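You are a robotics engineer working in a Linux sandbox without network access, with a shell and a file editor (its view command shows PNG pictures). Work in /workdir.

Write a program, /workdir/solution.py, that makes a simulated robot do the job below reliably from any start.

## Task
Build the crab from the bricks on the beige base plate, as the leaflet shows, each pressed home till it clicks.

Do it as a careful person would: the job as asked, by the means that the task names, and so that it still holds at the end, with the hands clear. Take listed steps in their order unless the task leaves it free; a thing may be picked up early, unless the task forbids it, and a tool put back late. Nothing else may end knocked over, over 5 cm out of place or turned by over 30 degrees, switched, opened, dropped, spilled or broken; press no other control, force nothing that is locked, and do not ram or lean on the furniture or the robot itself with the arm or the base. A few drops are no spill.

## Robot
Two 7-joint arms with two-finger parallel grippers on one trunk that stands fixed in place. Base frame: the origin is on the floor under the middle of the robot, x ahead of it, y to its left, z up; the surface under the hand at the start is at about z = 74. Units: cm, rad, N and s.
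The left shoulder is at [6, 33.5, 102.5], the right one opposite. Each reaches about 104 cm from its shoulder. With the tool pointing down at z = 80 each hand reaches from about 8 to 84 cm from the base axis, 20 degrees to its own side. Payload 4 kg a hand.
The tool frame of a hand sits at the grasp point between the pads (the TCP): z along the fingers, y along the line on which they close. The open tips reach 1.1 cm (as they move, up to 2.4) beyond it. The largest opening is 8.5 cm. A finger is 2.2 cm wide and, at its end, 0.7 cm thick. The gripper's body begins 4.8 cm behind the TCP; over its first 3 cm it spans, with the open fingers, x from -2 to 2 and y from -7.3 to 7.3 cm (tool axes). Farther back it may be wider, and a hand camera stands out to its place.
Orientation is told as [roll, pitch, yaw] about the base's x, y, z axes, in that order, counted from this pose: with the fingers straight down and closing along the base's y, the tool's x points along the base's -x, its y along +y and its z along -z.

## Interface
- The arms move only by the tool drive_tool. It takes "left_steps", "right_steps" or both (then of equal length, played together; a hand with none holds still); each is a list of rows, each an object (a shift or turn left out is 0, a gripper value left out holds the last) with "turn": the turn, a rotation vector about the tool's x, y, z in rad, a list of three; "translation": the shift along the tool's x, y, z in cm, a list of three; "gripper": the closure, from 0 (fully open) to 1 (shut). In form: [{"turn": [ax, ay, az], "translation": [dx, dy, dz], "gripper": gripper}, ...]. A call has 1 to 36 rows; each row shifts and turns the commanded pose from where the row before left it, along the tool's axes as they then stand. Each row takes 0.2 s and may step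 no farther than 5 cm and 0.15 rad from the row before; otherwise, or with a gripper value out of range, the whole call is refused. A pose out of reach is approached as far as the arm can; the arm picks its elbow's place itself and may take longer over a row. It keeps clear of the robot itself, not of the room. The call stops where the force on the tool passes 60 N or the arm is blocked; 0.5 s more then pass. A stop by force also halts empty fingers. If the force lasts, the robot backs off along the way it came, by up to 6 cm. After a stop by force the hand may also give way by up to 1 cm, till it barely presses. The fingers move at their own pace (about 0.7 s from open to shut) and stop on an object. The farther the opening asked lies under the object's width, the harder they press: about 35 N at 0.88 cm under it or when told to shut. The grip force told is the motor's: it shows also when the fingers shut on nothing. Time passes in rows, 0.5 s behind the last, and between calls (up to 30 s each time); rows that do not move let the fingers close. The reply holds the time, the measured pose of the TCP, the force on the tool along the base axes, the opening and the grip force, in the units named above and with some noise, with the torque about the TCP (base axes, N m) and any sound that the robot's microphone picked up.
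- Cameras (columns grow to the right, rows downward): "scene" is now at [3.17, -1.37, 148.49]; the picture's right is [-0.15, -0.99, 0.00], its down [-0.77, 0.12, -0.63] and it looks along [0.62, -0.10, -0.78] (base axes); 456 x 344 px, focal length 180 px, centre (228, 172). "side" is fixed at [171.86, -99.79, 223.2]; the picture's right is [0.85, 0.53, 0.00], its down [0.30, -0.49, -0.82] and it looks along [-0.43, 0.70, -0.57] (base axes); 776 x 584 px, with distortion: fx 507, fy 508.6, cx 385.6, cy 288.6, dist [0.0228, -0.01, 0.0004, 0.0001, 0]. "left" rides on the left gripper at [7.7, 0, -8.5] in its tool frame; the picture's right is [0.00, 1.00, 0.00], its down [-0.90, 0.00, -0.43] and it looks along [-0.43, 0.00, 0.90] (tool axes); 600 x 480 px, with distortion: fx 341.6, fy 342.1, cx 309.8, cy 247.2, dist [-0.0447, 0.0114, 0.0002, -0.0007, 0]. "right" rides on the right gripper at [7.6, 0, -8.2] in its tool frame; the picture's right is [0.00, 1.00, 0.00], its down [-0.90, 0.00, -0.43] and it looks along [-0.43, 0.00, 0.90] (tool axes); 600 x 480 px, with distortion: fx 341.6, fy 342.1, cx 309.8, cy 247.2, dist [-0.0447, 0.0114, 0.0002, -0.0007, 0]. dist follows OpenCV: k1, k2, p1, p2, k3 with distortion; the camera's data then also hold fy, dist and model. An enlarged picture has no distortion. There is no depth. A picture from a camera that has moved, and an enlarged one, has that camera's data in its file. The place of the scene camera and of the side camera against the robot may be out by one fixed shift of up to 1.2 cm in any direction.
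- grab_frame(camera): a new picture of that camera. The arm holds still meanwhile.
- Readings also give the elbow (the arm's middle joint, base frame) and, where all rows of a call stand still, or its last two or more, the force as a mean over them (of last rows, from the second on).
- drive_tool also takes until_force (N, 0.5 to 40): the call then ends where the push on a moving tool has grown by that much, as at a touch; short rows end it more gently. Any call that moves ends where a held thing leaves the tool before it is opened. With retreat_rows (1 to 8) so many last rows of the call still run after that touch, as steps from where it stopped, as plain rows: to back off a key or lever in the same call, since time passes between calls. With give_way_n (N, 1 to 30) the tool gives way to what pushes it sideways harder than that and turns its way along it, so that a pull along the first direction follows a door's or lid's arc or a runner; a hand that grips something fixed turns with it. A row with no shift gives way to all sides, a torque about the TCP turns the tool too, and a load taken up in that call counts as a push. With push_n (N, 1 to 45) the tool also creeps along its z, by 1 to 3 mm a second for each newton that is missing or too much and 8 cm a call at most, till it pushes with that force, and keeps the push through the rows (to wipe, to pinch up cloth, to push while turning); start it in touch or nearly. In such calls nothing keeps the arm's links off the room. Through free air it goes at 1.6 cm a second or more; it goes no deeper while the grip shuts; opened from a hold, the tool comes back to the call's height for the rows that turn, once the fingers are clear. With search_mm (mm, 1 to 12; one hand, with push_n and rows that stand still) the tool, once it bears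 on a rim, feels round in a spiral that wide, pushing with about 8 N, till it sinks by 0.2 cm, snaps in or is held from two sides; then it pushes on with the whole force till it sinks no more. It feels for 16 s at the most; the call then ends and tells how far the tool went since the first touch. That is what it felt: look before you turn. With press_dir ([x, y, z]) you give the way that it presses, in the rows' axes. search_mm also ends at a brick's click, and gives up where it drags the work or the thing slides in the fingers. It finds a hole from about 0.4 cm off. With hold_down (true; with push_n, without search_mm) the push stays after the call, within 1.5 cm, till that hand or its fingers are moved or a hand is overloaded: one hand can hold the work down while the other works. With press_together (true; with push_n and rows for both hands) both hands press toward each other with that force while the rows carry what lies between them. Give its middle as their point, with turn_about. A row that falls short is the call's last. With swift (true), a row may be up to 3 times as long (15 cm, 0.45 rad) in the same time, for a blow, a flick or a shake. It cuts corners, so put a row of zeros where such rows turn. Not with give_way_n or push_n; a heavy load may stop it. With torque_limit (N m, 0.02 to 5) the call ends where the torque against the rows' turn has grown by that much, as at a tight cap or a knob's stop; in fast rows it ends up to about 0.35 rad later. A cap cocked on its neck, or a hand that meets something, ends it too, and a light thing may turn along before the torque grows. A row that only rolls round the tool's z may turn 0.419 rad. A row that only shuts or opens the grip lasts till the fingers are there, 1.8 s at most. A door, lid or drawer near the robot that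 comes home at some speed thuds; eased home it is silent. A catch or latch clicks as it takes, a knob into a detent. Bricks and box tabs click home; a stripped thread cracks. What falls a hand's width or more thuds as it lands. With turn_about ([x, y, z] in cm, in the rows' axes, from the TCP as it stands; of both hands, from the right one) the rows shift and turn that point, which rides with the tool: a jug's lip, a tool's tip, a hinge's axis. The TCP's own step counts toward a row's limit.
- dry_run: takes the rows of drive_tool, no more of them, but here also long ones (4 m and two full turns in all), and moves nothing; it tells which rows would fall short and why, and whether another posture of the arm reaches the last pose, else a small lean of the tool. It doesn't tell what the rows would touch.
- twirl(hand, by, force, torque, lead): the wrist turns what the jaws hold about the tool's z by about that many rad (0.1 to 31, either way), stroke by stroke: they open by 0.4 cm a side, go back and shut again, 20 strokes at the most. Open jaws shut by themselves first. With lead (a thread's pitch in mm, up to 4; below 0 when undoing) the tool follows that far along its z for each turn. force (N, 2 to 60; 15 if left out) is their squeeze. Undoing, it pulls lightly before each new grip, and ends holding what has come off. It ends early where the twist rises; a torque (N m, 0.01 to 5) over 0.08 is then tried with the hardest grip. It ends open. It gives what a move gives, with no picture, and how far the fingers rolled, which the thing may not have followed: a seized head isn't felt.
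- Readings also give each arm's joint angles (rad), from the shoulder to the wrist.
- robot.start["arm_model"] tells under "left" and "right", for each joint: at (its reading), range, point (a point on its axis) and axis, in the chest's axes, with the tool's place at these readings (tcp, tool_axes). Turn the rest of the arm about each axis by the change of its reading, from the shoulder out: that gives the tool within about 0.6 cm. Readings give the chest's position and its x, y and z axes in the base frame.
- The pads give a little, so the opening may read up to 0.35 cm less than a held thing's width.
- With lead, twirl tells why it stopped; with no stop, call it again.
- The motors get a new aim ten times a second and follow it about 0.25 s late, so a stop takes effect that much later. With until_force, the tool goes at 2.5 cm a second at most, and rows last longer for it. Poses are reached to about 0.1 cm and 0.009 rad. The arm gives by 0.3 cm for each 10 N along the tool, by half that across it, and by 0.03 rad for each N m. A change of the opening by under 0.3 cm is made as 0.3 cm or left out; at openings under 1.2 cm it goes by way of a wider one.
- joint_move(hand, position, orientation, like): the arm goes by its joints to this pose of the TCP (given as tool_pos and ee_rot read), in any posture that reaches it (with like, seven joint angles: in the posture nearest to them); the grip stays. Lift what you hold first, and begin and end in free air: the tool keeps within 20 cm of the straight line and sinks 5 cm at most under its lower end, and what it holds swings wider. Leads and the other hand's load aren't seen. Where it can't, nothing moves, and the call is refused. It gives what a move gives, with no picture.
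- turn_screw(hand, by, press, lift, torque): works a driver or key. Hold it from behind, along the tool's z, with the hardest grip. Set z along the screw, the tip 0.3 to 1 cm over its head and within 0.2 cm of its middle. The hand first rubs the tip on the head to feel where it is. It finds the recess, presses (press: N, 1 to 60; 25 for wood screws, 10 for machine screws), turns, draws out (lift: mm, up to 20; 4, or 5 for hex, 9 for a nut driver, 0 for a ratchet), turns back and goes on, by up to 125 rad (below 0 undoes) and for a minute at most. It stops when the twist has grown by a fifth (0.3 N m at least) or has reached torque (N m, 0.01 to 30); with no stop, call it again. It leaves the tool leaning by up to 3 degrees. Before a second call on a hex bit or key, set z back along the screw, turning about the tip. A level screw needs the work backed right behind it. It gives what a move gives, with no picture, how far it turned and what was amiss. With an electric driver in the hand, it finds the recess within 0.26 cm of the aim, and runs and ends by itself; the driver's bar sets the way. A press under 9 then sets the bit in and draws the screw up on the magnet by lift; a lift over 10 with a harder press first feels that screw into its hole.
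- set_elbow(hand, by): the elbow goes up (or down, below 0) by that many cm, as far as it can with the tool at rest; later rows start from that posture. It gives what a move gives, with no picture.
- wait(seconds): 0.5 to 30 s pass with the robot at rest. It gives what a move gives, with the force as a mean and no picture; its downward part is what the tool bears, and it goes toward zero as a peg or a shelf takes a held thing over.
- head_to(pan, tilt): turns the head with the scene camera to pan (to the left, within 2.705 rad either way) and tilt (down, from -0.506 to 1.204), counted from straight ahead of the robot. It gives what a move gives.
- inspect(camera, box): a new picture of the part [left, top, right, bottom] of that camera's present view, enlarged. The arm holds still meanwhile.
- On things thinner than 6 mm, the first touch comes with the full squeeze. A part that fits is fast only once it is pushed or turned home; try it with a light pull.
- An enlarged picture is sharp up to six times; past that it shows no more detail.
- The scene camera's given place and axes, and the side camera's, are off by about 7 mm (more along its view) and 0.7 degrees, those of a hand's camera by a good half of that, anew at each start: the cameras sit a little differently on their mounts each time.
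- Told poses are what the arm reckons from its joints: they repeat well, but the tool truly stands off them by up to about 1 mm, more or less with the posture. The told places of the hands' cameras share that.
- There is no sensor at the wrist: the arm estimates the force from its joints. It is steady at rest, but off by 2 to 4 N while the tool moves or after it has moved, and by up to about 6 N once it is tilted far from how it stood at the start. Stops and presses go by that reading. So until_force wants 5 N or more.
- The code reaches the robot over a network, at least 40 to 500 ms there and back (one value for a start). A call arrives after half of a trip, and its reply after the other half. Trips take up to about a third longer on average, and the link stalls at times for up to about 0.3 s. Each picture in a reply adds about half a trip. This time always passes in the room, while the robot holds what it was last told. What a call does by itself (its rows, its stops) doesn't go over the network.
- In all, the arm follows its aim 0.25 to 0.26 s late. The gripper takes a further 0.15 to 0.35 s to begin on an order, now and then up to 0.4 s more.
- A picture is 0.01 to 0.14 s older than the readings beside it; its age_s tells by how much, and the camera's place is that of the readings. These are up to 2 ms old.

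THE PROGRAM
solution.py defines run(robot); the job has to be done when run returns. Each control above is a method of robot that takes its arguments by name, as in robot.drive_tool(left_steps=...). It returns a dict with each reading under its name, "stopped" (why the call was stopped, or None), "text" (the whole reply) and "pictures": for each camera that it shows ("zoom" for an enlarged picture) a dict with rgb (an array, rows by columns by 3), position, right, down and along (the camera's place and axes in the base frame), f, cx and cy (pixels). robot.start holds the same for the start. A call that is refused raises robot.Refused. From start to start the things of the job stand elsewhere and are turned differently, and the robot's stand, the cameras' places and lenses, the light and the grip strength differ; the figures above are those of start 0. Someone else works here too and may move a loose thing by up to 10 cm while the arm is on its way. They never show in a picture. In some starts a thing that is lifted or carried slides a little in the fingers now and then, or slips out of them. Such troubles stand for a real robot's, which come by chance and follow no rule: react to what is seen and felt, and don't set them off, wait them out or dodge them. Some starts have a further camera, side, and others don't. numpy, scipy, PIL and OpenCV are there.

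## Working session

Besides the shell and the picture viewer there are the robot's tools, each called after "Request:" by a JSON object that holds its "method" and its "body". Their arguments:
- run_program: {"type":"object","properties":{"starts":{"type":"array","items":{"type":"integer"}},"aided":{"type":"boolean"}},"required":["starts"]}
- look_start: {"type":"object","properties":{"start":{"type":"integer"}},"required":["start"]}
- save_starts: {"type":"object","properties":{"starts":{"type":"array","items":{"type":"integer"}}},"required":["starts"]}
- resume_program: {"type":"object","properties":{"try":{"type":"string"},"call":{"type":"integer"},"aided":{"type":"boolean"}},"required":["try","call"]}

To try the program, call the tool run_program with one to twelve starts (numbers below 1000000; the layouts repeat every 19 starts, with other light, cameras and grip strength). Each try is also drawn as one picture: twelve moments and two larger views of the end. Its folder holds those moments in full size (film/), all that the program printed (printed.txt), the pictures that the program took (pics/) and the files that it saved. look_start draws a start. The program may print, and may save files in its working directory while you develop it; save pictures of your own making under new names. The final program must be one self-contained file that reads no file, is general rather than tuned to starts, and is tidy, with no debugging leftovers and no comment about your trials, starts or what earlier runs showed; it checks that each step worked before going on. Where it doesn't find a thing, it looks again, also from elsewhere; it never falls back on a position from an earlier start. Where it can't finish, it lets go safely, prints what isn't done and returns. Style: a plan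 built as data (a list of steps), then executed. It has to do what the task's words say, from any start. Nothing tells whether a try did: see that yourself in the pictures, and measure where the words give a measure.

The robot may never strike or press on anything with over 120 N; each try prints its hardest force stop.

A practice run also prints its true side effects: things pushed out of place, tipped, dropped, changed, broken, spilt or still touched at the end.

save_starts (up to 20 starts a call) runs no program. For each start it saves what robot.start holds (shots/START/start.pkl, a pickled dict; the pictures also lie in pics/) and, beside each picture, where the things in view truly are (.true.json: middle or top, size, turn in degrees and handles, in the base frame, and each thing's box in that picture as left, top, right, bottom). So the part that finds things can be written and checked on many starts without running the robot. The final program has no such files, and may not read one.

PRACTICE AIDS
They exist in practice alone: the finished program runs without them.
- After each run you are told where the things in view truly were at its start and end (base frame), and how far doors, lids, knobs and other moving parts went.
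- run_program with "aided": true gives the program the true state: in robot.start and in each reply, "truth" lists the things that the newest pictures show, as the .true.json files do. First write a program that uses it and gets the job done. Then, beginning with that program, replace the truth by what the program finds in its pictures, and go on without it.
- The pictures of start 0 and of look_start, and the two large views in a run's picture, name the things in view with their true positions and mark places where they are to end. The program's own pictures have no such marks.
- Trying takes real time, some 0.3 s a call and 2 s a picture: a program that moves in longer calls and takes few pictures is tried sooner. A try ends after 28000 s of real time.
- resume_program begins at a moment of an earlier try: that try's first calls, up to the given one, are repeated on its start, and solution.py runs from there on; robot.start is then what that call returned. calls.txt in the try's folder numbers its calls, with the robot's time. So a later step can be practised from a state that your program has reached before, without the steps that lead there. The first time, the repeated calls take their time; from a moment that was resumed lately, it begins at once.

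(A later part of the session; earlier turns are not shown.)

```bash
cd /workdir && sed -n 960,1420p solution.py
```

```text
        self.chart_table(view, z, self.work_things() if seen else [])
        found = [brick for brick in find_bricks(view, z, [*self.work_things(), *held])
                 if look_up(self.top, brick.pose[:3, 3])]
        kept = [brick for brick in self.bricks
                if all(gap(footprint(brick) + UP, new) > 0 for new in found) and not is_gone(view, brick)]
        self.bricks = kept + found
        self.chart_table(view, z, found)
        return seen + found

    def chart_table(self, view, z, things):
        """Whatever amid the table top is neither table nor a known thing counts as an obstacle."""
        chart = Chart(view, z, AREA_LOW, AREA_SIZE, MAP_CELL)
        self.bare |= opened(chart.labels == TABLE, 3)
        for thing in things:
            self.known |= grown(filled(chart.cells(thing), self.known.shape), 1)
        if self.bare.any():
            index = cv2.connectedComponents((self.bare | self.known).astype(np.uint8))[1]
            largest = self.bare & (index == np.bincount(index[self.bare]).argmax())
            self.top = filled(np.argwhere(largest)[:, ::-1], index.shape)
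            self.table = self.top & (self.bare | self.known)
            obstacles = self.top & ~self.table
            self.to_low, self.to_tall = room_about(opened(obstacles, 5)), room_about(opened(obstacles, 15))

    def clearance(self, points, z, but=None):
        """How near these points of a hand come to anything on the table."""
        gaps = [gap(points, thing) for thing in self.things()
                if thing is not but and np.linalg.norm(thing.pose[:2, 3] - points[0, :2]) < 30]
        low_points = points[points[:, 2] < z + 3]
        return min(*gaps, look_up(self.to_tall, points).min(), look_up(self.to_low, low_points).min(initial=9))

    def free_room(self, things):
        """For each map cell: how far it lies from these things, obstacles and the table's edge."""
        taken = ~cv2.morphologyEx(self.table.astype(np.uint8), cv2.MORPH_CLOSE, np.ones((5, 5))).astype(bool)
        for thing in things:
            taken |= filled(map_cells(footprint(thing)), taken.shape)
        return room_about(taken)

    def odd_place(self, views, colour, z):
        """Where the views show most of a colour that no known thing accounts for; None if there is no such place."""
        marks = [(unexplained(view, colour, self.things()) > 0.9).astype(np.uint8) for view in views]
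        votes = sum(Chart(view, z + 1, AREA_LOW, AREA_SIZE, MAP_CELL, mark).labels == 1
                    for view, mark in zip(views, marks))
        votes = cv2.blur((votes * self.table).astype(np.float32), (5, 5))
        spots = [spot for spot in map_spots(votes > 0.15)
                 if all(np.linalg.norm(spot - old[:2]) > 4 for old in self.searched)]
        return np.r_[spots[look_up(votes, spots).argmax()], z] if spots else None

    def top_along(self, A, B, margin):
        """The height of the tallest thing that a hand passes within a margin between two poses."""
        path = np.linspace(A[:3, 3], B[:3, 3], 30)
        return max((thing.pose[2, 3] + thing.kind.shape.size[2] for thing in self.things()
                    if gap(np.c_[path[:, :2], np.full(30, thing.pose[2, 3])], thing) < margin), default=-np.inf)


def calibrate(views, work, z):
    """The camera's true pose on its mount; None if the views show too little.

    A camera that sits nearer or farther than told shows things at another size, so that is tried out first.
    """
    def sightings(correction):
        for view in views:
            view.correct(correction)
        return [Scene(work).update(view, z) for view in views]

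    def evidence(correction):
        return sum(fit([view], alone(kind), T, level(0.1, 0.1, 0.005, 0.01)).evidence
                   for view, seen in zip(views, sightings(correction)) for kind, T in seen)

    best = max((pose((0, 0, depth)) for depth in np.linspace(-1.75, 1.75, 6)), key=evidence)
    for _ in range(6):
        last, best = best, reconcile(views, sightings(best), z)
        if best is None or np.linalg.norm((best - last)[:3, 3]) < 0.05:
            break
    return best


def reconcile(views, sightings, z):
    """The camera's pose on its mount with which all views agree best on where the things that they showed stand."""
    things, marks = [], []
    for view, seen in zip(views, sightings):
        for thing in seen:
            shape, others = thing.kind.shape, [other for other in seen if other is not thing]
            T = fit([view], alone(thing.kind), thing.pose, level(1, 0.5, 0.02, 0.1), blockers=others).pose
            same = [i for i, other in enumerate(things) if other.kind is thing.kind and apart(other.pose, T) < 2.5]
            index = same[0] if same else len(things)
            if index == len(things):
                things.append(Thing(thing.kind, T))
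            twist = yaw_of(things[index].pose) - yaw_of(T)
            T = T @ flat(0, 0, 0, twist if thing.kind is BLACK_ROUND else twist - wrap(twist, thing.kind.period))
            points = np.vstack([shape.outer[::1 + len(shape.outer) // 8], shape.studs[::3]])
            points = points[view.shows(apply(T, points))]
            marks.append((view, index, points, view.project(apply(T, points))[0]))
    counts = np.bincount([index for _, index, _, _ in marks], minlength=1)
    if sum(len(points) for _, index, points, _ in marks if counts[index] > 1) < 60:
        return None

    def misfit(x):
        correction, places = nudged(np.eye(4), x[:6]), x[6:].reshape(-1, 3)
        poses = [flat(px, py, z, yaw) for px, py, yaw in places]
        errors = [view.project(apply(poses[index], points), view.told @ correction)[0] - uv
                  for view, index, points, uv in marks]
        return np.r_[np.concatenate(errors).ravel(), x[:3] / 0.5, x[3:6] / 0.007]

    guess = np.concatenate([np.zeros(6)] + [np.r_[T[:2, 3], yaw_of(T)] for _, T in things])
    return nudged(np.eye(4), least_squares(misfit, guess, loss='soft_l1', x_scale='jac').x[:6])

# ------------------------------------------------------------------ gripping

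TIP_HEIGHT = 0.7      # of the fingertips over the underside of a gripped brick
FINGER_PLAY = 1.3     # by which the open fingers are wider than what they are to grip
GRIP_WIDTH = MAX_WIDTH - FINGER_PLAY   # the most that is gripped
STUD_SPAN = PITCH + 2 * STUD_R         # across two rows of studs
LOOK_BACK = 9.0       # how far a hand stands off a brick to look at it
LEANS = (-0.62, 1.2)  # how far a hand can lean over the table; above 0 its camera is on the upper side

# tool: the hand's pose; brick: the brick's pose that goes with it; width: of what is gripped.
Grip = namedtuple('Grip', 'tool brick width')


def hand_points(width):
    """Points (tool axes) on the parts of a hand that may meet something beside a brick."""
    tip, half = tip_length(width), width / 2
    corners = np.array([(0, 0), (0.75, 0), (1.4, -1.2), (1.9, -3.5), (4.0, -4.0)]) + (half, tip)
    outline = np.vstack([np.linspace(a, b, 4) for a, b in zip(corners, corners[1:])])
    fingers = [(x, side * y, z) for x in (-1.1, 0, 1.1) for side in (1, -1) for y, z in outline]
    camera = [(x, y, -6.5) for x in (5, 8, 11) for y in (-2.5, 0, 2.5)]
    body = [(x, y, z) for z, r in ((-4.8, 2), (-8, 4), (-12, 4.6), (-16, 4.6)) for x in (-r, r) for y in (-3, 0, 3)]
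    return np.array(fingers + camera + body)


def hold_pose(kind, spin, slide=0.0):
    """The tool's pose in a brick's axes, and the width that it grips."""
    width = 2 * kind.shape.size[int(abs(np.cos(spin)) > 0.5)]
    return upright(kind.hold + slide, 0, TIP_HEIGHT + tip_length(width), spin), width


def stud_hold_pose(spin):
    """The same for a grip on the studs."""
    return upright(0, 0, BRICK_H + tip_length(STUD_SPAN) - 0.08, spin), STUD_SPAN


def press_places(kind):
    """Where the shut fingertips press a brick (its axes): over its middle first, then toward either end.

    A sloped brick has no studs over its middle, so the fingertips bear on it with their edge.
    """
    x, _, top = kind.shape.size
    if kind is RED_LONG_SLOPE:
        return np.array([(1.1, 0, BRICK_H - 0.33), (1.8, 0, BRICK_H - 0.61), (-1.4, 0, top)])
    if kind.hold:
        return np.array([(0.92, 0, BRICK_H), (1.5, 0, BRICK_H - 0.32), (-0.4, 0, top)])
    return np.array([(side * max(x - PITCH, 0), 0, top) for side in (0, 1, -1)])


def open_press_place(step, plan):
    """A place for pressing a step's brick that the higher bricks leave open, or None."""
    higher = [Thing(other.kind, seat_of(other)) for other in plan if other.layer > step.layer]
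    fingers = apply(upright(0, 0, tip_length(0), 0), hand_points(0))
    return next((place for place in press_places(step.kind)
                 if all(gap(apply(seat_of(step), place + fingers), other) > 0.6 for other in higher)), None)


def likenesses(brick):
    """The poses at which a brick looks just as it lies."""
    return [brick.pose @ flat(0, 0, 0, yaw) for yaw in np.arange(0, 2 * np.pi - 0.01, brick.kind.period)]


def nearest_likeness(brick, T):
    """That pose of the brick whose heading is nearest to T's."""
    if brick.kind is BLACK_ROUND:
        return brick.pose @ flat(0, 0, 0, yaw_of(T) - yaw_of(brick.pose))
    return min(likenesses(brick), key=lambda like: abs(wrap(yaw_of(like) - yaw_of(T))))


def lies_on(brick, seat):
    """Whether a brick is in its seat or rests on the studs right over it."""
    offset = step_between(shifted(seat, STUD_H / 2 * UP), nearest_likeness(brick, seat))
    return (abs(offset) < (0.4, 0.4, STUD_H, 0.08, 0.08, 0.1)).all()


def backed(tool, by):
    return tool @ pose((0, 0, -by))


def leaned(hand, grip):
    """The grip with the fingers leant outward as far as the arm needs to reach it; None if it cannot."""
    tip = tip_length(grip.width)
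    point, axis = apply(grip.tool, (0, 0, tip)), np.cross(hand.outward(grip.tool[:3, 3]), UP)
    for lean in np.arange(0, 0.7, 0.02):
        rotation = turn(lean * axis) @ grip.tool[:3, :3]
        dip = ((grip.width + FINGER_PLAY) / 2 + 0.75) * abs(rotation[2, 1]) + 1.1 * abs(rotation[2, 0])
        tool = backed(pose(point + max(0, hand.table + dip + 0.1 - point[2]) * UP, rotation), tip)
        if min(hand.slack(tool), hand.slack(backed(tool, LOOK_BACK))) > 0:
            return grip._replace(tool=tool) if hand.reaches(tool) else None
    return None


def resting(held):
    """The best way to set a held brick down: what is then left to do, and the tool's pose over the spot.

    The brick goes upright if the hand can lean far enough for it to fall that way; otherwise it is
    stood on a side, from where one or two more grips right it.
    """
    shape, options = held.kind.shape, []
    # Each way to lie: the brick's axis that points up, the work left, and how far it may fall into place.
    ways = [(UP, 0, 0.8 * np.arctan(shape.size[:2] @ abs(held.pose[1, 1::-1]))), (-UP, 6, 0.8)]
    ways += [(sign * np.eye(3)[axis], 2 + 2 * (2 * shape.size[1 - axis] > GRIP_WIDTH) + 0.1 * shape.size[axis], 0.1)
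             for axis, sign in ((0, 1), (0, -1), (1, 1), (1, -1)) if not (held.kind.hold and (axis, sign) == (0, -1))]
    for up, work, may_fall in ways:
        x, y, z = held.pose[:3, :3] @ up
        fall = np.clip(np.arctan2(x, -z), *LEANS) - np.arctan2(x, -z)
        rotation = Rotation.align_vectors([UP], [up])[0].as_matrix() @ held.pose[:3, :3].T @ turn((0, fall, 0))
        options.append((work + abs(fall) + 7 * (abs(fall) > may_fall) + 20 * (abs(y) > 0.7), pose(rotation=rotation)))
    work, tool = min(options, key=lambda option: option[0])
    middle, points = apply(tool @ held.pose, shape.size * UP / 2), apply(tool @ held.pose, shape.outer)
    return work, shifted(tool, -np.r_[middle[:2], points[:, 2].min()])


def righting_grips(brick):
    """Grips on a brick in any attitude, with costs: low if they hold well and then leave the brick upright."""
    kind, shape, T = brick.kind, brick.kind.shape, brick.pose
    if kind is BLACK_ROUND:
        T = T @ flat(0, 0, 0, np.arctan2(-T[2, 0], T[2, 1]))
    if not kind.hold and kind is not BLACK_ROUND and tilt_of(T) < 0.3:
        for hold, width in map(stud_hold_pose, (0, np.pi)):
            yield 0.6, Grip(T @ hold, T, width)
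    skin, normals, areas = shape.skin(np.random.default_rng(0), 800)
    for axis, sign, lean in itertools.product(range(3), (1, -1), (LEANS[0], -0.4, 0, 0.3)):
        y, width = sign * T[:3, axis], shape.size[axis] * (2 if axis < 2 else 1)
        if abs(y[2]) > 0.65 or width > GRIP_WIDTH:
            continue
        x = np.cross(UP, y) / np.linalg.norm(y[:2])
        centred = pose(apply(T, shape.size * UP / 2), np.c_[x, y, np.cross(x, y)] @ turn((0, lean, 0)))
        for aside, depth in itertools.product((-2.4, -1.2, -0.6, 0, 0.6, 1.2, 2.4), (-1.0, -0.4, 0.2, 0.8)):
            tool = centred @ pose((aside, 0, depth - tip_length(width)))
            held = Thing(kind, np.linalg.inv(tool) @ T)
            points = apply(held.pose, skin)
            under_pad = (abs(points[:, 0]) < 1.0) & (points[:, 2] < tip_length(width) - 0.1)
            hold = min(areas[under_pad & (side * normals[:, axis] > 0.85)].sum() for side in (1, -1))
            if hold > 0.6:
                work, rest = resting(held)
                if apply(rest, hand_points(width + FINGER_PLAY))[:, 2].min() > 0.2:
                    awkward = 0.5 * abs(lean) + abs(y[2]) + 0.3 * (1 + rest[2, 2]) + 0.15 * abs(aside) + (axis == 2)
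                    yield work + awkward - 0.5 * min(hold, 2.5), Grip(tool, T, width)



# ------------------------------------------------------------------ the job

ATTEMPTS = 12         # at one step, before the job is given up
# How a brick feels for its studs: how far to each side, in how many lines, how much turned, and where it stops.
SWEEPS = [(0.28, 7, 0, 0), (0.38, 9, 0.012, 0), (0.38, 9, -0.012, 0.7)]
# From where a hand surveys the table: ahead, to its own side, height, lean, and how far the place may vary.
STANDS = [(54, 34, 32, 0.0, 0.3), (56, 20, 24, 0.0, 1), (72, 28, 24, 0.2, -1), (70, 8, 24, 0.3, 1)]


class Setback(Exception):
    """Something went otherwise than planned; the step starts again from a fresh look."""


class Stuck(Exception):
    """The job cannot be finished."""


class Job:
    def __init__(self, robot):
        self.hands = [Hand(robot, 'right'), Hand(robot, 'left')]
        self.builder, self.scene = self.hands[0], Scene()
        self.hand_over = None
        self.holder = self.held = None      # the hand with a brick, and that brick in the tool's axes
        self.held_width = 0.0               # the opening at which it was gripped
        self.strays = []                    # bricks that do not stand on the table, each where it was last known
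        self.setbacks = 0                   # so far in the present step
        self.random = np.random.default_rng(0)

    def choose(self, options):
        """Of (cost, choice) pairs the cheapest; after setbacks other good ones get their chance too."""
        doubt = 0.15 * min(max(self.setbacks - 1, 0), 4)
        return min(options, key=lambda option: option[0] + doubt * self.random.normal(), default=(np.inf, None))

    # -------------------------------------------------- getting about

    def travel(self, hand, goal, width=None):
        """Takes a hand to the goal, over everything on the way, with the other hand out of it."""
        for other in self.hands:
            if other is not hand:
                self.park(other)
        self.pass_over(hand, goal, width)

    def pass_over(self, hand, goal, width=None):
        start = hand.aim
        path = self.carrying_path(goal) if hand is self.holder else self.empty_path(hand, goal)
        arrived = hand.move(*path, goal, width=width, pace=4.5, rest=1)
        self.check_hold(came_from=start)
        if not arrived or not hand.stands_at(goal):
            hand.settle()
            raise Setback('the %s hand did not get where it was sent' % hand.name)

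    def ceiling(self, hand, A, B):
        """The height that the fingers and their load keep above between two tool poses."""
        margin = 7.5 + 8 * max(np.linalg.norm(T[:2, 2]) for T in (A, B))
        return max(self.scene.top_along(A, B, margin), hand.table + 2) + 1

    def empty_path(self, hand, goal):
        """Open fingers leave and come along their own axis, unless they lie nearly level."""
        height = self.ceiling(hand, hand.aim, goal) + 2.3
        return [at_height(T, height) if T[2, 2] > -0.7 else backed(T, (T[2, 3] - height) / T[2, 2])
                for T in (hand.aim, goal) if T[2, 3] < height - 0.05]

    def carrying_path(self, goal):
        """A brick is carried no higher than it must be, so that it would not fall far."""
        hand = self.holder
        poses = [hand.aim, *hand.line(hand.aim, goal, 4.0)]
        corners = apply(self.held.pose, self.held.kind.shape.corners)
        below = 0.1 - min((corners @ T[2, :3]).min() for T in poses)
        needs = [self.ceiling(hand, A, B) + below for A, B in zip(poses[:1] + poses, poses[1:] + poses[-1:])]
        heights = np.minimum(np.maximum.accumulate(needs), np.maximum.accumulate(needs[::-1])[::-1])
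        return [at_height(T, height) for T, height in zip(poses, heights)]

    def check_hold(self, came_from=None):
        """Notes a brick that has left the fingers; it lies some way back, as the hand takes time to stop."""
        hand = self.holder
        if hand and hand.width < self.held_width - 0.3:
            hand.move(0)
            self.held_width = hand.width
        if hand and hand.width < 1.0:
            back = np.zeros(3) if came_from is None else (came_from - hand.tool)[:3, 3]
            back *= 6 / max(np.linalg.norm(back), 12)
            self.strays.append(Thing(self.held.kind, shifted(hand.tool @ self.held.pose, back)))
            self.holder = self.held = None
            raise Setback('the %s slipped out of the fingers' % self.strays[-1].kind.name)

    def park(self, hand):
        if not hand.parked:
            winding = np.clip(hand.winding(hand.aim), 0.3, 5.4)
            self.pass_over(hand, hand.facing_out(*REST_PLACE * (1, hand.side), hand.table + 20, winding=winding))
            hand.parked = True

    def look(self, hand):
        view = hand.look()
        held = [Thing(self.held.kind, view.tool @ self.held.pose)] if hand is self.holder else []
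        return view, self.scene.update(view, hand.table, held)

    def look_from(self, hand, T):
        """Looks from a tool pose, drawn toward the shoulder if it is out of reach."""
        T = shifted(T, hand.outward(T[:3, 3]) * min(hand.slack(T) - 1, 0))
        self.travel(hand, T, width=None if hand is self.holder else MAX_WIDTH)
        return self.look(hand)

    def look_round(self, hand, place, height, offset):
        """Views of a place from three sides."""
        windings = sorted((0.5, 2.6, 4.7), reverse=bool(hand.winding(hand.aim) > 2.6))
        poses = [hand.facing_out(*place[:2], hand.table + height, winding=winding) for winding in windings]
        return [self.look_from(hand, shifted(T, -offset * T[:3, 0]))[0] for T in poses]

    def survey(self, stands=STANDS):
        """Each hand looks over its half of the table; after a setback, from other places."""
        shift = self.random.uniform(-8, 8) if self.setbacks else 0
        return [self.look_from(hand, hand.facing_out(x, (y + sway * shift) * hand.side, hand.table + z, lean))[0]
                for hand in sorted(self.hands, key=lambda hand: hand.parked) for x, y, z, lean, sway in stands]

    # -------------------------------------------------- getting ready

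    def get_ready(self):
        self.survey(STANDS if self.setbacks else STANDS[1:2])
        if self.scene.work is None:
            raise Setback('the base plate is not to be seen')
        self.builder = min(self.hands, key=lambda hand: np.linalg.norm(hand.shoulder - self.scene.work[:3, 3]))
        for hand in sorted(self.hands, key=lambda hand: hand.parked):
            if not hand.calibrated:
                self.tune(hand)
        self.scene = Scene(self.scene.work)
        self.survey()

    def tune(self, hand):
        """Feels the table's height, and finds how the hand's camera sits from views all round one place."""
        own = [brick.pose[:3, 3] for brick in self.scene.bricks if brick.pose[1, 3] * hand.side > 0]
        by_bricks = own and hand is not self.builder and self.setbacks < 2
        place = np.median(own, axis=0) if by_bricks else self.scene.work[:3, 3]
        place = place - hand.outward(place) * max(np.linalg.norm((place - hand.shoulder)[:2]) - 63, 0)
        room = self.scene.free_room(self.scene.things())
        spots = map_spots(room >= min(3.5, room.max()))
        spot = spots[np.linalg.norm(spots - (place - 5 * hand.outward(place))[:2], axis=1).argmin()]
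        hand.table = self.feel_table(hand, spot)
        views = self.look_round(hand, place, 16 + 5 * (self.setbacks % 2), 4)
        correction = calibrate(views, self.scene.work, hand.table)
        if correction is None:
            raise Setback('the %s camera showed too little to steer by' % hand.name)
        hand.correction, hand.calibrated = correction, True

    def feel_table(self, hand, spot):
        """The least height at which the fingertips are stopped, once that has happened twice."""
        stops = []
        for _ in range(5):
            self.travel(hand, hand.facing_out(*spot, TABLE_HEIGHT + 5.5), width=1.0)
            if hand.feel(hand.tool, 5):
                stops.append(hand.tool[2, 3] - tip_length(hand.width))
                lowest = [z for z in stops if z < min(stops) + 0.12]
                if len(lowest) > 1 and abs(min(stops) - TABLE_HEIGHT) < 0.8:
                    return np.mean(lowest)
        raise Setback('the table was not to be felt')

    # -------------------------------------------------- the plate

    def look_at_work(self):
        """Finds the work anew, from higher up and all over the table if need be."""
        hand, last = self.builder, self.scene.work
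        for height, winding in ((14, np.clip(hand.winding(hand.aim), 0.3, 5.4)), (22, 0.4)):
            T = hand.facing_out(*last[:2, 3], hand.table + height, winding=winding)
            if any(thing.kind is PLATE for thing in self.look_from(hand, shifted(T, -3 * T[:3, 0]))[1]):
                return
            self.scene.work_lost = True
        self.survey()
        if self.scene.work_lost:
            raise Setback('the base plate is not to be seen')

    def plate_slack(self, work):
        """How much reach the builder has to spare for the steps to come, with the work at this pose."""
        tools = [work @ seat_of(step) @ hold_pose(step.kind, 0)[0] for step in PLAN if step not in self.scene.built]
        return min(self.builder.slack(backed(tool, 5)) for tool in tools)

    def lay_out(self):
        """Brings the plate well within the builder's reach and settles on a place for handing bricks over."""
        for _ in range(4):
            work, goal = self.scene.work, self.plate_goal()
            sweep = [Thing(PLATE, shifted(work, t * (goal - work)[:3, 3])) for t in np.linspace(0, 1, 5)]
            self.hand_over = self.hand_over_place(sweep[-1])
            if apart(goal, work) < 1:
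                return
            while in_way := [brick for brick in self.scene.bricks
                             if min(gap(footprint(brick) + 0.5 * UP, plate) for plate in sweep) < 0.8]:
                self.set_aside(in_way[0], sweep)
            self.drag_plate(goal)
        if self.plate_slack(self.scene.work) < 0:
            raise Setback('the base plate is out of reach')

    def plate_goal(self):
        work, room = self.scene.work, self.scene.free_room([])
        if self.plate_slack(work) > 1.5 and look_up(room, footprint(Thing(PLATE, work), -1)).min() > 0:
            return work
        options = []
        for shift in itertools.product(np.arange(-20.0, 13), np.arange(-12.0, 13), [0]):
            plate = Thing(PLATE, shifted(work, shift))
            if look_up(room, apply(plate.pose, PLATE.shape.corners)).min() > 1:
                nearness = [max(0, 3 - gap(footprint(brick) + 0.5 * UP, plate))
                            for brick in self.scene.bricks if apart(brick.pose, plate.pose) < 20]
                strain = max(0, 4 - self.plate_slack(plate.pose))
                options.append((np.linalg.norm(shift) + sum(nearness) + 8 * strain, plate.pose))
        return self.choose(options)[1] if options else work

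    def hand_over_place(self, plate):
        """A stretch of table beside the plate that both hands reach, as a thing to keep free."""
        room = self.scene.free_room([plate])
        spots = map_spots(room > 0)
        farthest = np.max([np.linalg.norm(spots - hand.shoulder[:2], axis=1) for hand in self.hands], axis=0)
        merit = np.minimum(look_up(room, spots), 6) - np.maximum(farthest - 66, 0) - 0.01 * farthest
        return Thing(HAND_OVER, flat(*spots[merit.argmax()], self.builder.table, 0))

    def drag_plate(self, goal):
        """Draws the work along the table with the fingertips pressed on it; set apart, they keep it from turning."""
        hand, options = self.builder, []
```

```bash
cd /workdir && sed -n 1420,1872p solution.py
```

```text
        hand, options = self.builder, []
        self.look_at_work()
        way = (goal - self.scene.work)[:3, 3] * (1, 1, 0)
        places = [(self.scene.work @ pose((x * PITCH, y * PITCH, 0)), PLATE, width)
                  for x in (-2, 0, 2) for y in range(-3, 4) for width in (3 * PITCH - 0.7, 0)]
        places += [(T, kind, 0) for kind, T in self.scene.work_things()[1:] if len(kind.shape.studs) >= 8]
        for (T, kind, width), spin in itertools.product(places, np.arange(4) * np.pi / 2):
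            grip = leaned(hand, Grip(T @ upright(0, 0, kind.shape.size[2] + tip_length(width), spin), T, width))
            if grip and hand.reaches(shifted(grip.tool, way)):
                room = self.scene.clearance(apply(shifted(grip.tool, 0.8 * UP), hand_points(width)), hand.table)
                lean, skew = abs(grip.tool[2, :2])
                cost = 0.3 * apart(T, self.scene.work) + 0.05 * hand.winding(grip.tool) + 5 * lean + 20 * skew
                if room > 0.3:
                    options.append((cost - 0.5 * width, grip))
        if not options:
            raise Stuck('the work offers no place to draw it by')
        tool, _, width = self.choose(options)[1]
        self.travel(hand, shifted(tool, 1.2 * UP), width=width)
        if hand.feel(tool, 1):
            hand.move(shifted(hand.aim, way), pace=0.5, push_n=9)
            self.scene.work = shifted(self.scene.work, (hand.tool - tool)[:3, 3] * (1, 1, 0))
        hand.move(shifted(hand.aim, 3 * UP), rest=1)
        hand.aim = hand.tool
        self.look_at_work()

    # -------------------------------------------------- fetching bricks

    def room_for(self, hand, grip, brick=None):
        return self.scene.clearance(apply(grip.tool, hand_points(grip.width + FINGER_PLAY)), hand.table, brick)

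    def building_grip(self, step, brick):
        """An upright grip with which the builder can take the brick straight to its seat, or None."""
        hand, options = self.builder, []
        for spin, T in itertools.product((0, np.pi), likenesses(brick)):
            hold, width = hold_pose(step.kind, spin)
            grip, seated = Grip(T @ hold, T, width), self.scene.work @ seat_of(step) @ hold
            if hand.reaches(seated) and hand.reaches(backed(grip.tool, LOOK_BACK)):
                room = self.room_for(hand, grip, brick)
                if room > 0.1:
                    off_plate = apart(seated @ hand.mount, self.scene.work)
                    turning = abs(hand.winding(seated) - hand.winding(grip.tool))
                    options.append((0.2 * off_plate + 0.2 * turning - 3 * min(room, 0.8), grip))
        return self.choose(options)[1]

    def fetching_grip(self, bricks):
        """The hand, the brick and the grip with which one of these bricks is lifted most safely."""
        options = []
        for hand, brick in itertools.product(self.hands, bricks):
            kind, (x, y, _) = brick.kind, brick.kind.shape.size
            slides = (0, -0.3) if kind.hold else (0, -0.3, 0.3)
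            holds = [(spin, slide * x) for spin in (0, np.pi) for slide in slides]
            if not kind.hold and y < x < 3.3:
                holds += [(np.pi / 2, 0), (-np.pi / 2, 0)]
            poses = likenesses(brick) if kind.period < np.pi else [brick.pose]
            for T, (spin, slide) in itertools.product(poses, holds):
                hold, width = hold_pose(kind, spin, slide=slide)
                grip = leaned(hand, Grip(T @ hold, T, width))
                if grip:
                    room, (lean, skew) = self.room_for(hand, grip, brick), abs(grip.tool[2, :2])
                    turning = abs(hand.winding(grip.tool) - hand.winding(hand.aim))
                    effort = width + turning + 4 * (hand is not self.builder)
                    askew = 6 * skew + 20 * max(skew - 0.15, 0) + 2 * lean + 0.5 * abs(slide)
                    options.append((askew + 0.05 * effort - 4 * min(room, 0.6) + 10 * (room < 0), (hand, brick, grip)))
        if not options:
            raise Stuck('the %s lies out of reach' % bricks[0].kind.name)
        return self.choose(options)[1]

    def look_closely(self, hand, brick, grip):
        """Looks at a brick from over its grip; returns the grip fitted to where the brick truly lies."""
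        self.travel(hand, backed(grip.tool, LOOK_BACK), width=min(grip.width + FINGER_PLAY + 1, MAX_WIDTH))
        view, seen = self.look(hand)
        if all(gap(footprint(brick, -0.5) + UP, thing) > 0 for thing in seen) and not is_miscoloured(view, brick):
            # Glare may blur a brick's colour, but not its edges.
            spins = brick.kind is not BLACK_ROUND
            result = fit([view], alone(brick.kind), brick.pose, level(1, 0.1, 0.005, 0.3 * spins), 0.6, 0.15 * spins)
            if min(result.outline, result.support) > 0.55:
                seen = [Thing(brick.kind, result.pose)]
        for found in seen:
            if found.kind is brick.kind and apart(found.pose, brick.pose) < 1.5:
                T = nearest_likeness(found, grip.brick)
                T = at_height(T, np.clip(T[2, 3], hand.table - 0.1, hand.table + 0.1))
                if abs(wrap(yaw_of(T) - yaw_of(grip.brick))) < 0.2:
                    return Grip(T @ np.linalg.inv(grip.brick) @ grip.tool, T, grip.width)
        self.scene.forget(brick.pose, seen)
        if suitability(view, [brick])[0] > 0.3 and all(apart(thing.pose, brick.pose) > 3 for thing in seen):
            self.strays.append(brick)
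        raise Setback('the %s is not where it was seen' % brick.kind.name)

    def pick(self, hand, brick, grip):
        grip = self.look_closely(hand, brick, grip)
        self.grasp(hand, brick.kind, grip)
        self.scene.forget(grip.brick)

    def shift_grip_to_studs(self):
        """Lets go of a brick's sides, which has left it centred, and sets the fingertips on it beside the studs."""
        hand, kind, brick = self.holder, self.held.kind, self.holder.tool @ self.held.pose
        opening = STUD_SPAN + 0.42
        grip = Grip(at_height(hand.tool, brick[2, 3] + BRICK_H + tip_length(opening)), brick, STUD_SPAN)
        self.holder = self.held = None
        self.scene.bricks.append(Thing(kind, brick))
        hand.move(hand.width + 0.7, shifted(hand.aim_for(grip.tool), 1.1 * UP), opening, pace=1.5)
        hand.feel(grip.tool, 0.7)
        sunk = (grip.tool - hand.tool)[2, 3]
        if not -0.27 < sunk < 0.4:
            hand.move(backed(hand.aim, 3))
            raise Setback('the fingertips missed the top of the %s' % kind.name)
        if sunk > 0.16:     # over the rounded rim
            hand.move(shifted(hand.aim, sunk * UP), rest=1)
        self.close_on(hand, kind, grip)
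        self.scene.forget(brick)

    def grasp(self, hand, kind, grip):
        """Lowers the open fingers to either side of a brick, or of its studs, and shuts them."""
        opening = min(grip.width + FINGER_PLAY, MAX_WIDTH)
        nearest = apply(np.linalg.inv(grip.tool) @ grip.brick, kind.shape.outer)[:, 2].min()
        over = 0.8 + tip_length(opening) - nearest
        hand.move(backed(grip.tool, over), width=opening, rest=2)
        for _ in range(3):
            aim = hand.aim_for(grip.tool)
            if not hand.move(backed(aim, over - 0.2), aim, pace=0.5, until_force=8):
                hand.move(backed(hand.aim, 4))
                raise Setback('the fingers met something beside the %s' % kind.name)
            if grip.width != STUD_SPAN or abs((grip.tool - hand.tool)[2, 3]) < 0.05:
                break
        self.close_on(hand, kind, grip)

    def close_on(self, hand, kind, grip):
        hand.move(0)
        if not -0.45 < hand.width - grip.width < 0.5:
            hand.move(max(grip.width, hand.width) + FINGER_PLAY, backed(hand.aim, 4))
            raise Setback('the fingers missed the %s' % kind.name)
        # The pads centre the brick between them and square it up, unless they caught it askew.
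        held = np.linalg.inv(hand.tool) @ grip.brick
        across = max((*held[:3, :3].T, *-held[:3, :3].T), key=lambda axis: axis[1])
        squaring = np.cross(across, (0, 1, 0)) * (1 if hand.width < grip.width + 0.1 else 0.5)
        middle = apply(held, kind.shape.size * UP / 2) * (1, 0, 1)
        held = pose(middle, turn(squaring) @ held[:3, :3]) @ pose(-kind.shape.size * UP / 2)
        self.holder, self.held, self.held_width = hand, Thing(kind, held), hand.width

    def find_spot(self, hand, held, width, avoid=(), step=None):
        """The tool pose for putting a held brick down in the clear; with a step, where the builder can take it."""
        room, edge = self.scene.free_room([*self.scene.things(), *avoid]), self.scene.free_room([])
        work_left, rest = resting(held)
        fingers = [apply(T, hand_points(w + FINGER_PLAY)) for T, w in ((rest, width), hold_pose(held.kind, 0))]
        needed = np.vstack([footprint(*alone(held.kind))] + [points[points[:, 2] < 2.4] for points in fingers])
        if tilt_of(rest @ held.pose) > 0.1:
            needed = np.vstack([needed, 1.5 * held.kind.shape.radius * np.vstack([np.eye(3)[:2], -np.eye(3)[:2]])])
        spots = map_spots(room > 1.5)[::3]
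        users = (hand, self.builder) if step else (hand,)
        farthest = np.max([np.linalg.norm(spots - user.shoulder[:2], axis=1) for user in users], axis=0)
        detour = np.linalg.norm(spots - (self.scene.work if step else hand.aim)[:2, 3], axis=1)
        ease = 0.15 * np.minimum(look_up(edge, spots), 12) - 0.025 * detour - 0.2 * np.maximum(farthest - 65, 0)
        options = []
        for yaw in np.arange(12) * np.pi / 6:
            margin = look_up(room, spots[:, None] + apply(flat(0, 0, 0, yaw), needed)[:, :2]).min(axis=1, initial=9)
            merit, found = np.minimum(margin, 2.5) + ease - 99 * (margin < 0.7) - 99 * (farthest > 70), 0
            for i in np.argsort(-merit)[:np.clip((merit > -50).sum(), 0, 150)]:
                T = flat(*spots[i], hand.table, yaw)
                grip = Grip(T @ rest, T @ rest @ held.pose, width)
                if hand.reaches(grip.tool) and hand.reaches(backed(grip.tool, 6)) and self.room_for(hand, grip) > 0.3 \
                        and (step is None or self.building_grip(step, Thing(held.kind, T))):
                    turning = abs(hand.winding(grip.tool) - hand.winding(hand.aim))
                    # A brick that could not be turned over as it lay is put down at some other heading.
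                    options.append((0.1 * turning - merit[i] + 3 * self.random.random() * (work_left > 5), grip.tool))
                    break
        return self.choose(options)[1]

    def put_down(self, avoid=(), step=None):
        hand = self.holder
        for wishes in ((avoid, step), (avoid,), ()):
            tool = self.find_spot(hand, self.held, hand.width, *wishes)
            if tool is not None:
                break
        else:
            raise Stuck('there is no room to put a brick down')
        self.travel(hand, shifted(tool, 3.1 * UP))
        hand.feel(tool, 0.6)
        self.check_hold()
        if hand.tool[2, 3] > tool[2, 3] + 1.5:
            self.look_from(hand, hand.facing_out(*tool[:2, 3], hand.table + 14))
            raise Setback('something lies where the %s was to go' % self.held.kind.name)
        self.let_go()

    def let_go(self):
        hand, brick = self.holder, Thing(self.held.kind, self.holder.tool @ self.held.pose)
        self.holder = self.held = None
        if tilt_of(brick.pose) < 0.1:
            self.scene.bricks.append(Thing(brick.kind, flat(*brick.pose[:2, 3], hand.table, yaw_of(brick.pose))))
        else:
            self.strays.append(brick)
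        hand.move(hand.width + FINGER_PLAY, backed(hand.aim, 3 + 4 * np.linalg.norm(hand.aim[:2, 2])), pace=1.5)

    def set_aside(self, brick, avoid=()):
        self.pick(*self.fetching_grip([brick]))
        self.put_down([*avoid, self.hand_over])

    def take(self, step):
        """Ends with the step's brick in the builder's hand, by way of the table where it lies awkwardly."""
        for _ in range(5):
            if not self.scene.bricks_of(step.kind):
                self.search_for(step.kind, 1)
            bricks = sorted(self.scene.bricks_of(step.kind), key=lambda brick: apart(brick.pose, self.hand_over.pose))
            for brick in bricks:
                if grip := self.building_grip(step, brick):
                    return self.pick(self.builder, brick, grip)
            hand, brick, grip = self.fetching_grip(bricks)
            others = [other for other in self.scene.bricks if other is not brick]
            held = Thing(brick.kind, np.linalg.inv(grip.tool) @ grip.brick)
            fingers = apply(grip.tool, hand_points(grip.width + FINGER_PLAY))
            if others and min(gap(fingers, other) for other in others) < 0:
                self.set_aside(min(others, key=lambda other: gap(fingers, other)), [brick])
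            elif others and self.find_spot(hand, held, grip.width, step=step) is None:
                self.set_aside(min(others, key=lambda other: apart(other.pose, self.hand_over.pose)))
            else:
                self.pick(hand, brick, grip)
                self.put_down(step=step)
        raise Setback('the %s is not yet within reach' % step.kind.name)

    # -------------------------------------------------- bricks that got away

    def search_for(self, kind, count):
        """Looks the table over for bricks; if too few stand there, an odd patch of their colour is taken for one."""
        views = self.survey()
        if len(self.scene.bricks_of(kind)) < count:
            place = self.scene.odd_place(views, kind.colour, self.builder.table)
            if place is not None:
                self.strays.append(Thing(kind, pose(place)))
            raise Setback('one %s is missing' % kind.name)

    def recover(self, step):
        """Finds a stray brick and, unless it stands on the table, sets it down there more nearly upright.

        The step's own brick on its seat is only gripped, as the plate might come up with it.
        """
        kind, last = self.strays[-1]
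        hand = min(self.hands, key=lambda hand: np.linalg.norm(hand.shoulder - last[:3, 3]))
        before = self.scene.bricks
        views = self.look_round(hand, last[:3, 3], 15, 0)
        known = [brick for brick in self.scene.bricks if any(apart(brick.pose, old.pose) < 1 for old in before)]
        brick = find_stray(views, kind, last[:3, 3], self.scene.work_things() + known, hand.table)
        if brick is None:
            self.strays.pop()
            self.scene.searched.append(last[:3, 3])
            return self.search_for(kind, sum(step.kind is kind for step in PLAN if step not in self.scene.built))
        body = apply(brick.pose, kind.shape.skin(self.random, 200)[0])
        self.scene.bricks = [other for other in self.scene.bricks if gap(body, other) > -0.3]
        if tilt_of(brick.pose) < 0.08 and brick.pose[2, 3] < hand.table + 0.4:
            self.strays.pop()
            return self.scene.bricks.append(Thing(kind, flat(*brick.pose[:2, 3], hand.table, yaw_of(brick.pose))))
        self.strays[-1] = brick
        in_place = self.grip_in_place(step, brick)
        hand, grip = (self.builder, in_place) if in_place else self.righting_grip(brick)
        self.travel(hand, backed(grip.tool, LOOK_BACK), width=min(grip.width + FINGER_PLAY + 1, MAX_WIDTH))
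        leeway = (0.3, 0.3, 0.3, 0.02, 0.02, 0.02)
        result = fit([hand.look()], alone(kind), grip.brick, leeway, 0.4, 0.03, self.scene.things())
        if result.outline > 0.45:
            grip = Grip(shifted(grip.tool, (result.pose - grip.brick)[:3, 3]), result.pose, grip.width)
        self.grasp(hand, kind, grip)
        self.strays.pop()
        if in_place:
            self.sight_held(hand.look(), known=False)
        else:
            self.put_down()

    def grip_in_place(self, step, brick):
        """The builder's grip for seating a brick that already lies on the step's seat, or None."""
        seat = self.scene.work @ seat_of(step)
        if brick.kind is not step.kind or len(self.strays) > 1 or not lies_on(brick, seat):
            return None
        T = flat(*brick.pose[:3, 3], yaw_of(nearest_likeness(brick, seat)))
        holds = [stud_hold_pose(spin) if step.by_studs else hold_pose(step.kind, spin) for spin in (0, np.pi)]
        return self.choose([(apart(T @ hold @ self.builder.mount, self.scene.work), Grip(T @ hold, T, width))
                            for hold, width in holds if self.builder.reaches(T @ hold)])[1]

    def righting_grip(self, brick):
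        options = []
        for (cost, plain), hand in itertools.product(righting_grips(brick), self.hands):
            grip = leaned(hand, plain)
            if grip:
                room = self.room_for(hand, grip)
                change = np.linalg.norm(step_between(plain.tool, grip.tool) * (1, 1, 1, 3, 3, 3))
                options.append((cost + change - 4 * min(room, 0.4) + 8 * (room < 0), (hand, grip)))
        if not options:
            raise Stuck('the %s lies where it cannot be gripped' % brick.kind.name)
        return self.choose(options)[1]

    # -------------------------------------------------- building

    def sight_held(self, view, known):
        """Measures how the brick sits in the fingers, where it may have slid since it was last seen."""
        kind, expected, work = self.held.kind, view.tool @ self.held.pose, self.scene.work_things()
        x, y, z = view.tool[:3, :3].T
        ways = np.array([np.r_[x, 0, 0, 0], np.r_[z, 0, 0, 0], np.r_[0, 0, 0, y]])
        spins = kind is not BLACK_ROUND
        leeway = np.array([0.08, 0.1, 0.06, 0.003, 0.008, 0.004 * spins]) * (0.3 if known else 1)
        result = fit([view], alone(kind), expected, leeway, 0 if known else 0.2, blockers=work)
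        leeway = (0.2, 0.15, 0.4, 0.005, 0.08, 0.005 * spins)
        slid = max((fit([view], alone(kind), shifted(expected, aside * y), leeway, 0.8, 0.15, work, ways)
                    for aside in ([0] if known else [0, -0.14, 0.14])), key=lambda trial: trial.evidence)
        if slid.evidence > result.evidence + 0.15 * abs(result.evidence) + 5:
            result = slid
        held = np.linalg.inv(view.tool) @ result.pose
        if result.outline > 0.45:
            self.held = Thing(kind, held)
        if result.outline <= 0.45 or tilt_of(FINGERS_DOWN @ held) > 0.1:
            raise Setback('the %s has slid in the fingers' % kind.name)
        if not known and is_miscoloured(view, Thing(kind, result.pose)):
            raise Setback('the brick in the fingers is no %s' % kind.name)
        return Thing(kind, result.pose)

    def sight(self, step, known=True):
        """Measures the held brick and the work in one picture; returns the tool pose that seats the brick."""
        hand, last, parts = self.builder, self.scene.work, self.scene.parts()
        view = hand.look()
        brick = self.sight_held(view, known)
        quick = known and fit([view], parts, last, level(0.3, 0.1, 0.004, 0.02), 0.5, 0.025, [brick])
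        work = quick.pose if quick and quick.support > 0.55 else find_work(view, parts, hand.table, last, [brick])
        if work is None or apart(work, last) > 1.5:
            raise Setback('the base plate is not where it was seen')
        self.scene.work = work
        return work @ seat_of(step) @ np.linalg.inv(self.held.pose)

    def lower_to_seat(self, step):
        """Brings the held brick close over its studs, a little clear of its neighbours."""
        hand = self.builder
        seat = self.scene.work @ seat_of(step)
        rise = (self.scene.top_along(seat, seat, 7) + 1.2 - seat[2, 3]) * UP
        self.travel(hand, shifted(seat @ np.linalg.inv(self.held.pose), rise))
        aside = 0.25 * self.scene.work[:3, :3] @ open_side(step, self.scene.built)
        aim = hand.aim_for(shifted(self.sight(step, known=False), aside))
        hand.move(shifted(aim, rise - 0.3 * UP), shifted(aim, (STUD_H + 0.6) * UP), pace=0.5, until_force=8)
        self.check_hold()

    def touch_down(self, step):
        """Sets the held brick on its studs; returns the tool pose that seats it."""
        hand = self.builder
        tool = self.sight(step)
        hand.feel(tool, 0.2)
        self.check_hold()
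        if hand.tool[2, 3] > tool[2, 3] + STUD_H + 0.3:
            raise Setback('the %s met something over its seat' % step.kind.name)
        return tool

    def find_studs(self, step, tool):
        """Slides the brick lightly to and fro on the stud tops; True once it has sunk in or the plate follows it."""
        hand, touch = self.builder, self.builder.tool[2, 3]
        away = open_side(step, self.scene.built)
        away = self.scene.work[:3, :3] @ (away if away.any() else (1, 0, 0))
        for reach, count, twist, stop_aside in SWEEPS:
            centre, work = hand.loaded(at_height(tool, touch), 0.35, sag=0.15), self.scene.work
            path = [nudged(centre, np.r_[aside * away + along * (-1) ** i * np.cross(away, UP), 0, 0, twist])
                    for i, aside in enumerate(np.linspace(reach, -reach, count))
                    for along in (-reach / 3, reach / 3, reach)]
            hand.move(centre, *path, shifted(centre, stop_aside * away), rest=1)
            self.check_hold()
            sunk, miss = hand.tool[2, 3] < max(touch - 0.06, tool[2, 3] + STUD_H - 0.035), 0
            with contextlib.suppress(Setback):      # in doubt it counts as caught: lifting might lift the plate
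                tool = self.sight(step)
                miss = apart(tool, hand.tool)
            if sunk and miss < 0.18:
                return True
        return miss < 0.25 or apart(work, self.scene.work) > 0.25

    def seat(self, step):
        hand = self.builder
        for attempt in range(3):
            if attempt or not lies_on(Thing(step.kind, hand.tool @ self.held.pose), self.scene.work @ seat_of(step)):
                self.lower_to_seat(step)
            if self.find_studs(step, self.touch_down(step)):
                return
        raise Setback('the %s did not find its studs' % step.kind.name)

    def stand_back(self, step):
        """Lets go of a brick on its seat, rises and looks; returns how far it stands off, in the seat's axes."""
        hand, parts = self.builder, [*self.scene.parts(), Thing(step.kind, seat_of(step))]
        start = hand.aim
        hand.move(*([hand.width + 0.9] if hand is self.holder else []), shifted(start, 2.5 * UP), pace=1.5)
        self.holder = self.held = None
        hand.move(shifted(start, 5 * UP), width=max(hand.width, 6), rest=3)
        view = hand.look()
        work = find_work(view, parts, hand.table, self.scene.work)
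        if work is not None:
            self.scene.work = work
        seat = self.scene.work @ seat_of(step)
        leeway = level(0.3, 0.3, 0.05, 0.05 * (step.kind is not BLACK_ROUND))
        result = fit([view], alone(step.kind), seat, leeway, 0.3, 0.03, self.scene.work_things())
        offset = step_between(np.eye(4), np.linalg.inv(seat) @ result.pose)
        return offset if result.outline > 0.4 else np.full(6, np.inf)

    def pressing_poses(self, step, place):
        """The two tool poses at which the shut fingertips rest on a place of the step's seated brick."""
        return [self.scene.work @ seat_of(step) @ upright(*(place + tip_length(0) * UP), spin) for spin in (0, np.pi)]

    def press(self, step, place, force):
        """Presses on a place of the brick with the shut fingertips; returns by how much it then stands too high."""
        hand = self.builder
        tool = max(self.pressing_poses(step, place), key=lambda tool: tool[:3, 0] @ hand.aim[:3, 0])
        hand.move(0, shifted(tool, 1.3 * UP), rest=1)
        hand.feel(tool, 0.4)
        if (hand.tool - tool)[2, 3] < 2 * STUD_H:
            hand.push(force)
        return (hand.tool - tool)[2, 3]

    def press_home(self, step, heard):
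        """Pushes the brick in as far as the grip allows, then with the fingertips till it has clicked and lies flush.

        It gets the fingertips in any case, as one of its edges may still be up after a click in the grip.
        """
        hand = self.builder
        hand.push(8 if step.by_studs else 30, travel=0.4)
        offset, too_high = self.stand_back(step), np.inf
        for presses, place in enumerate([*press_places(step.kind)] * 2):
            if hand.has_clicked(heard) and too_high < 0.15 or np.linalg.norm(offset[:2]) > 0.25:
                break
            too_high = self.press(step, place, 32 if hand.has_clicked(heard) and not presses else 54)
            offset = self.stand_back(step)
        on_its_studs = max(too_high, np.linalg.norm(offset[:2]), 4 * np.linalg.norm(offset[3:])) < 0.25
        if not (on_its_studs or hand.has_clicked(heard) and self.shows_built(step)):
            self.strays.append(Thing(step.kind, self.scene.work @ seat_of(step)))
            raise Setback('the %s did not go home' % step.kind.name)

    def shows_built(self, step):
        """Whether a second look shows a brick on its own seat."""
        self.look_at_work()
        seat, leeway = self.scene.work @ seat_of(step), level(0.1, 0.1, 0.01, 0.01)
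        result = fit([self.builder.look()], alone(step.kind), seat, leeway, blockers=self.scene.work_things())
        return result.outline > 0.4

    def put_in_order(self, step):
        """Mends what an earlier setback has left: a brick in the hand, a shifted plate, stray bricks."""
        if not self.setbacks:
            self.scene.searched = []
        elif self.holder or not self.strays:
            self.look_at_work()
        if self.holder:
            self.put_down(step=step if self.held.kind is step.kind else None)
        for _ in range(5):
            if self.strays:
                self.recover(step)
        if self.strays:
            raise Setback('the %s is not yet upright' % self.strays[-1].kind.name)

    def build(self, step):
        self.put_in_order(step)
        if not self.holder:
            self.lay_out()
            self.take(step)
            if step.by_studs:
                self.shift_grip_to_studs()
        heard = len(self.builder.sounds)
        self.seat(step)
        self.press_home(step, heard)
        self.scene.built.append(step)
```

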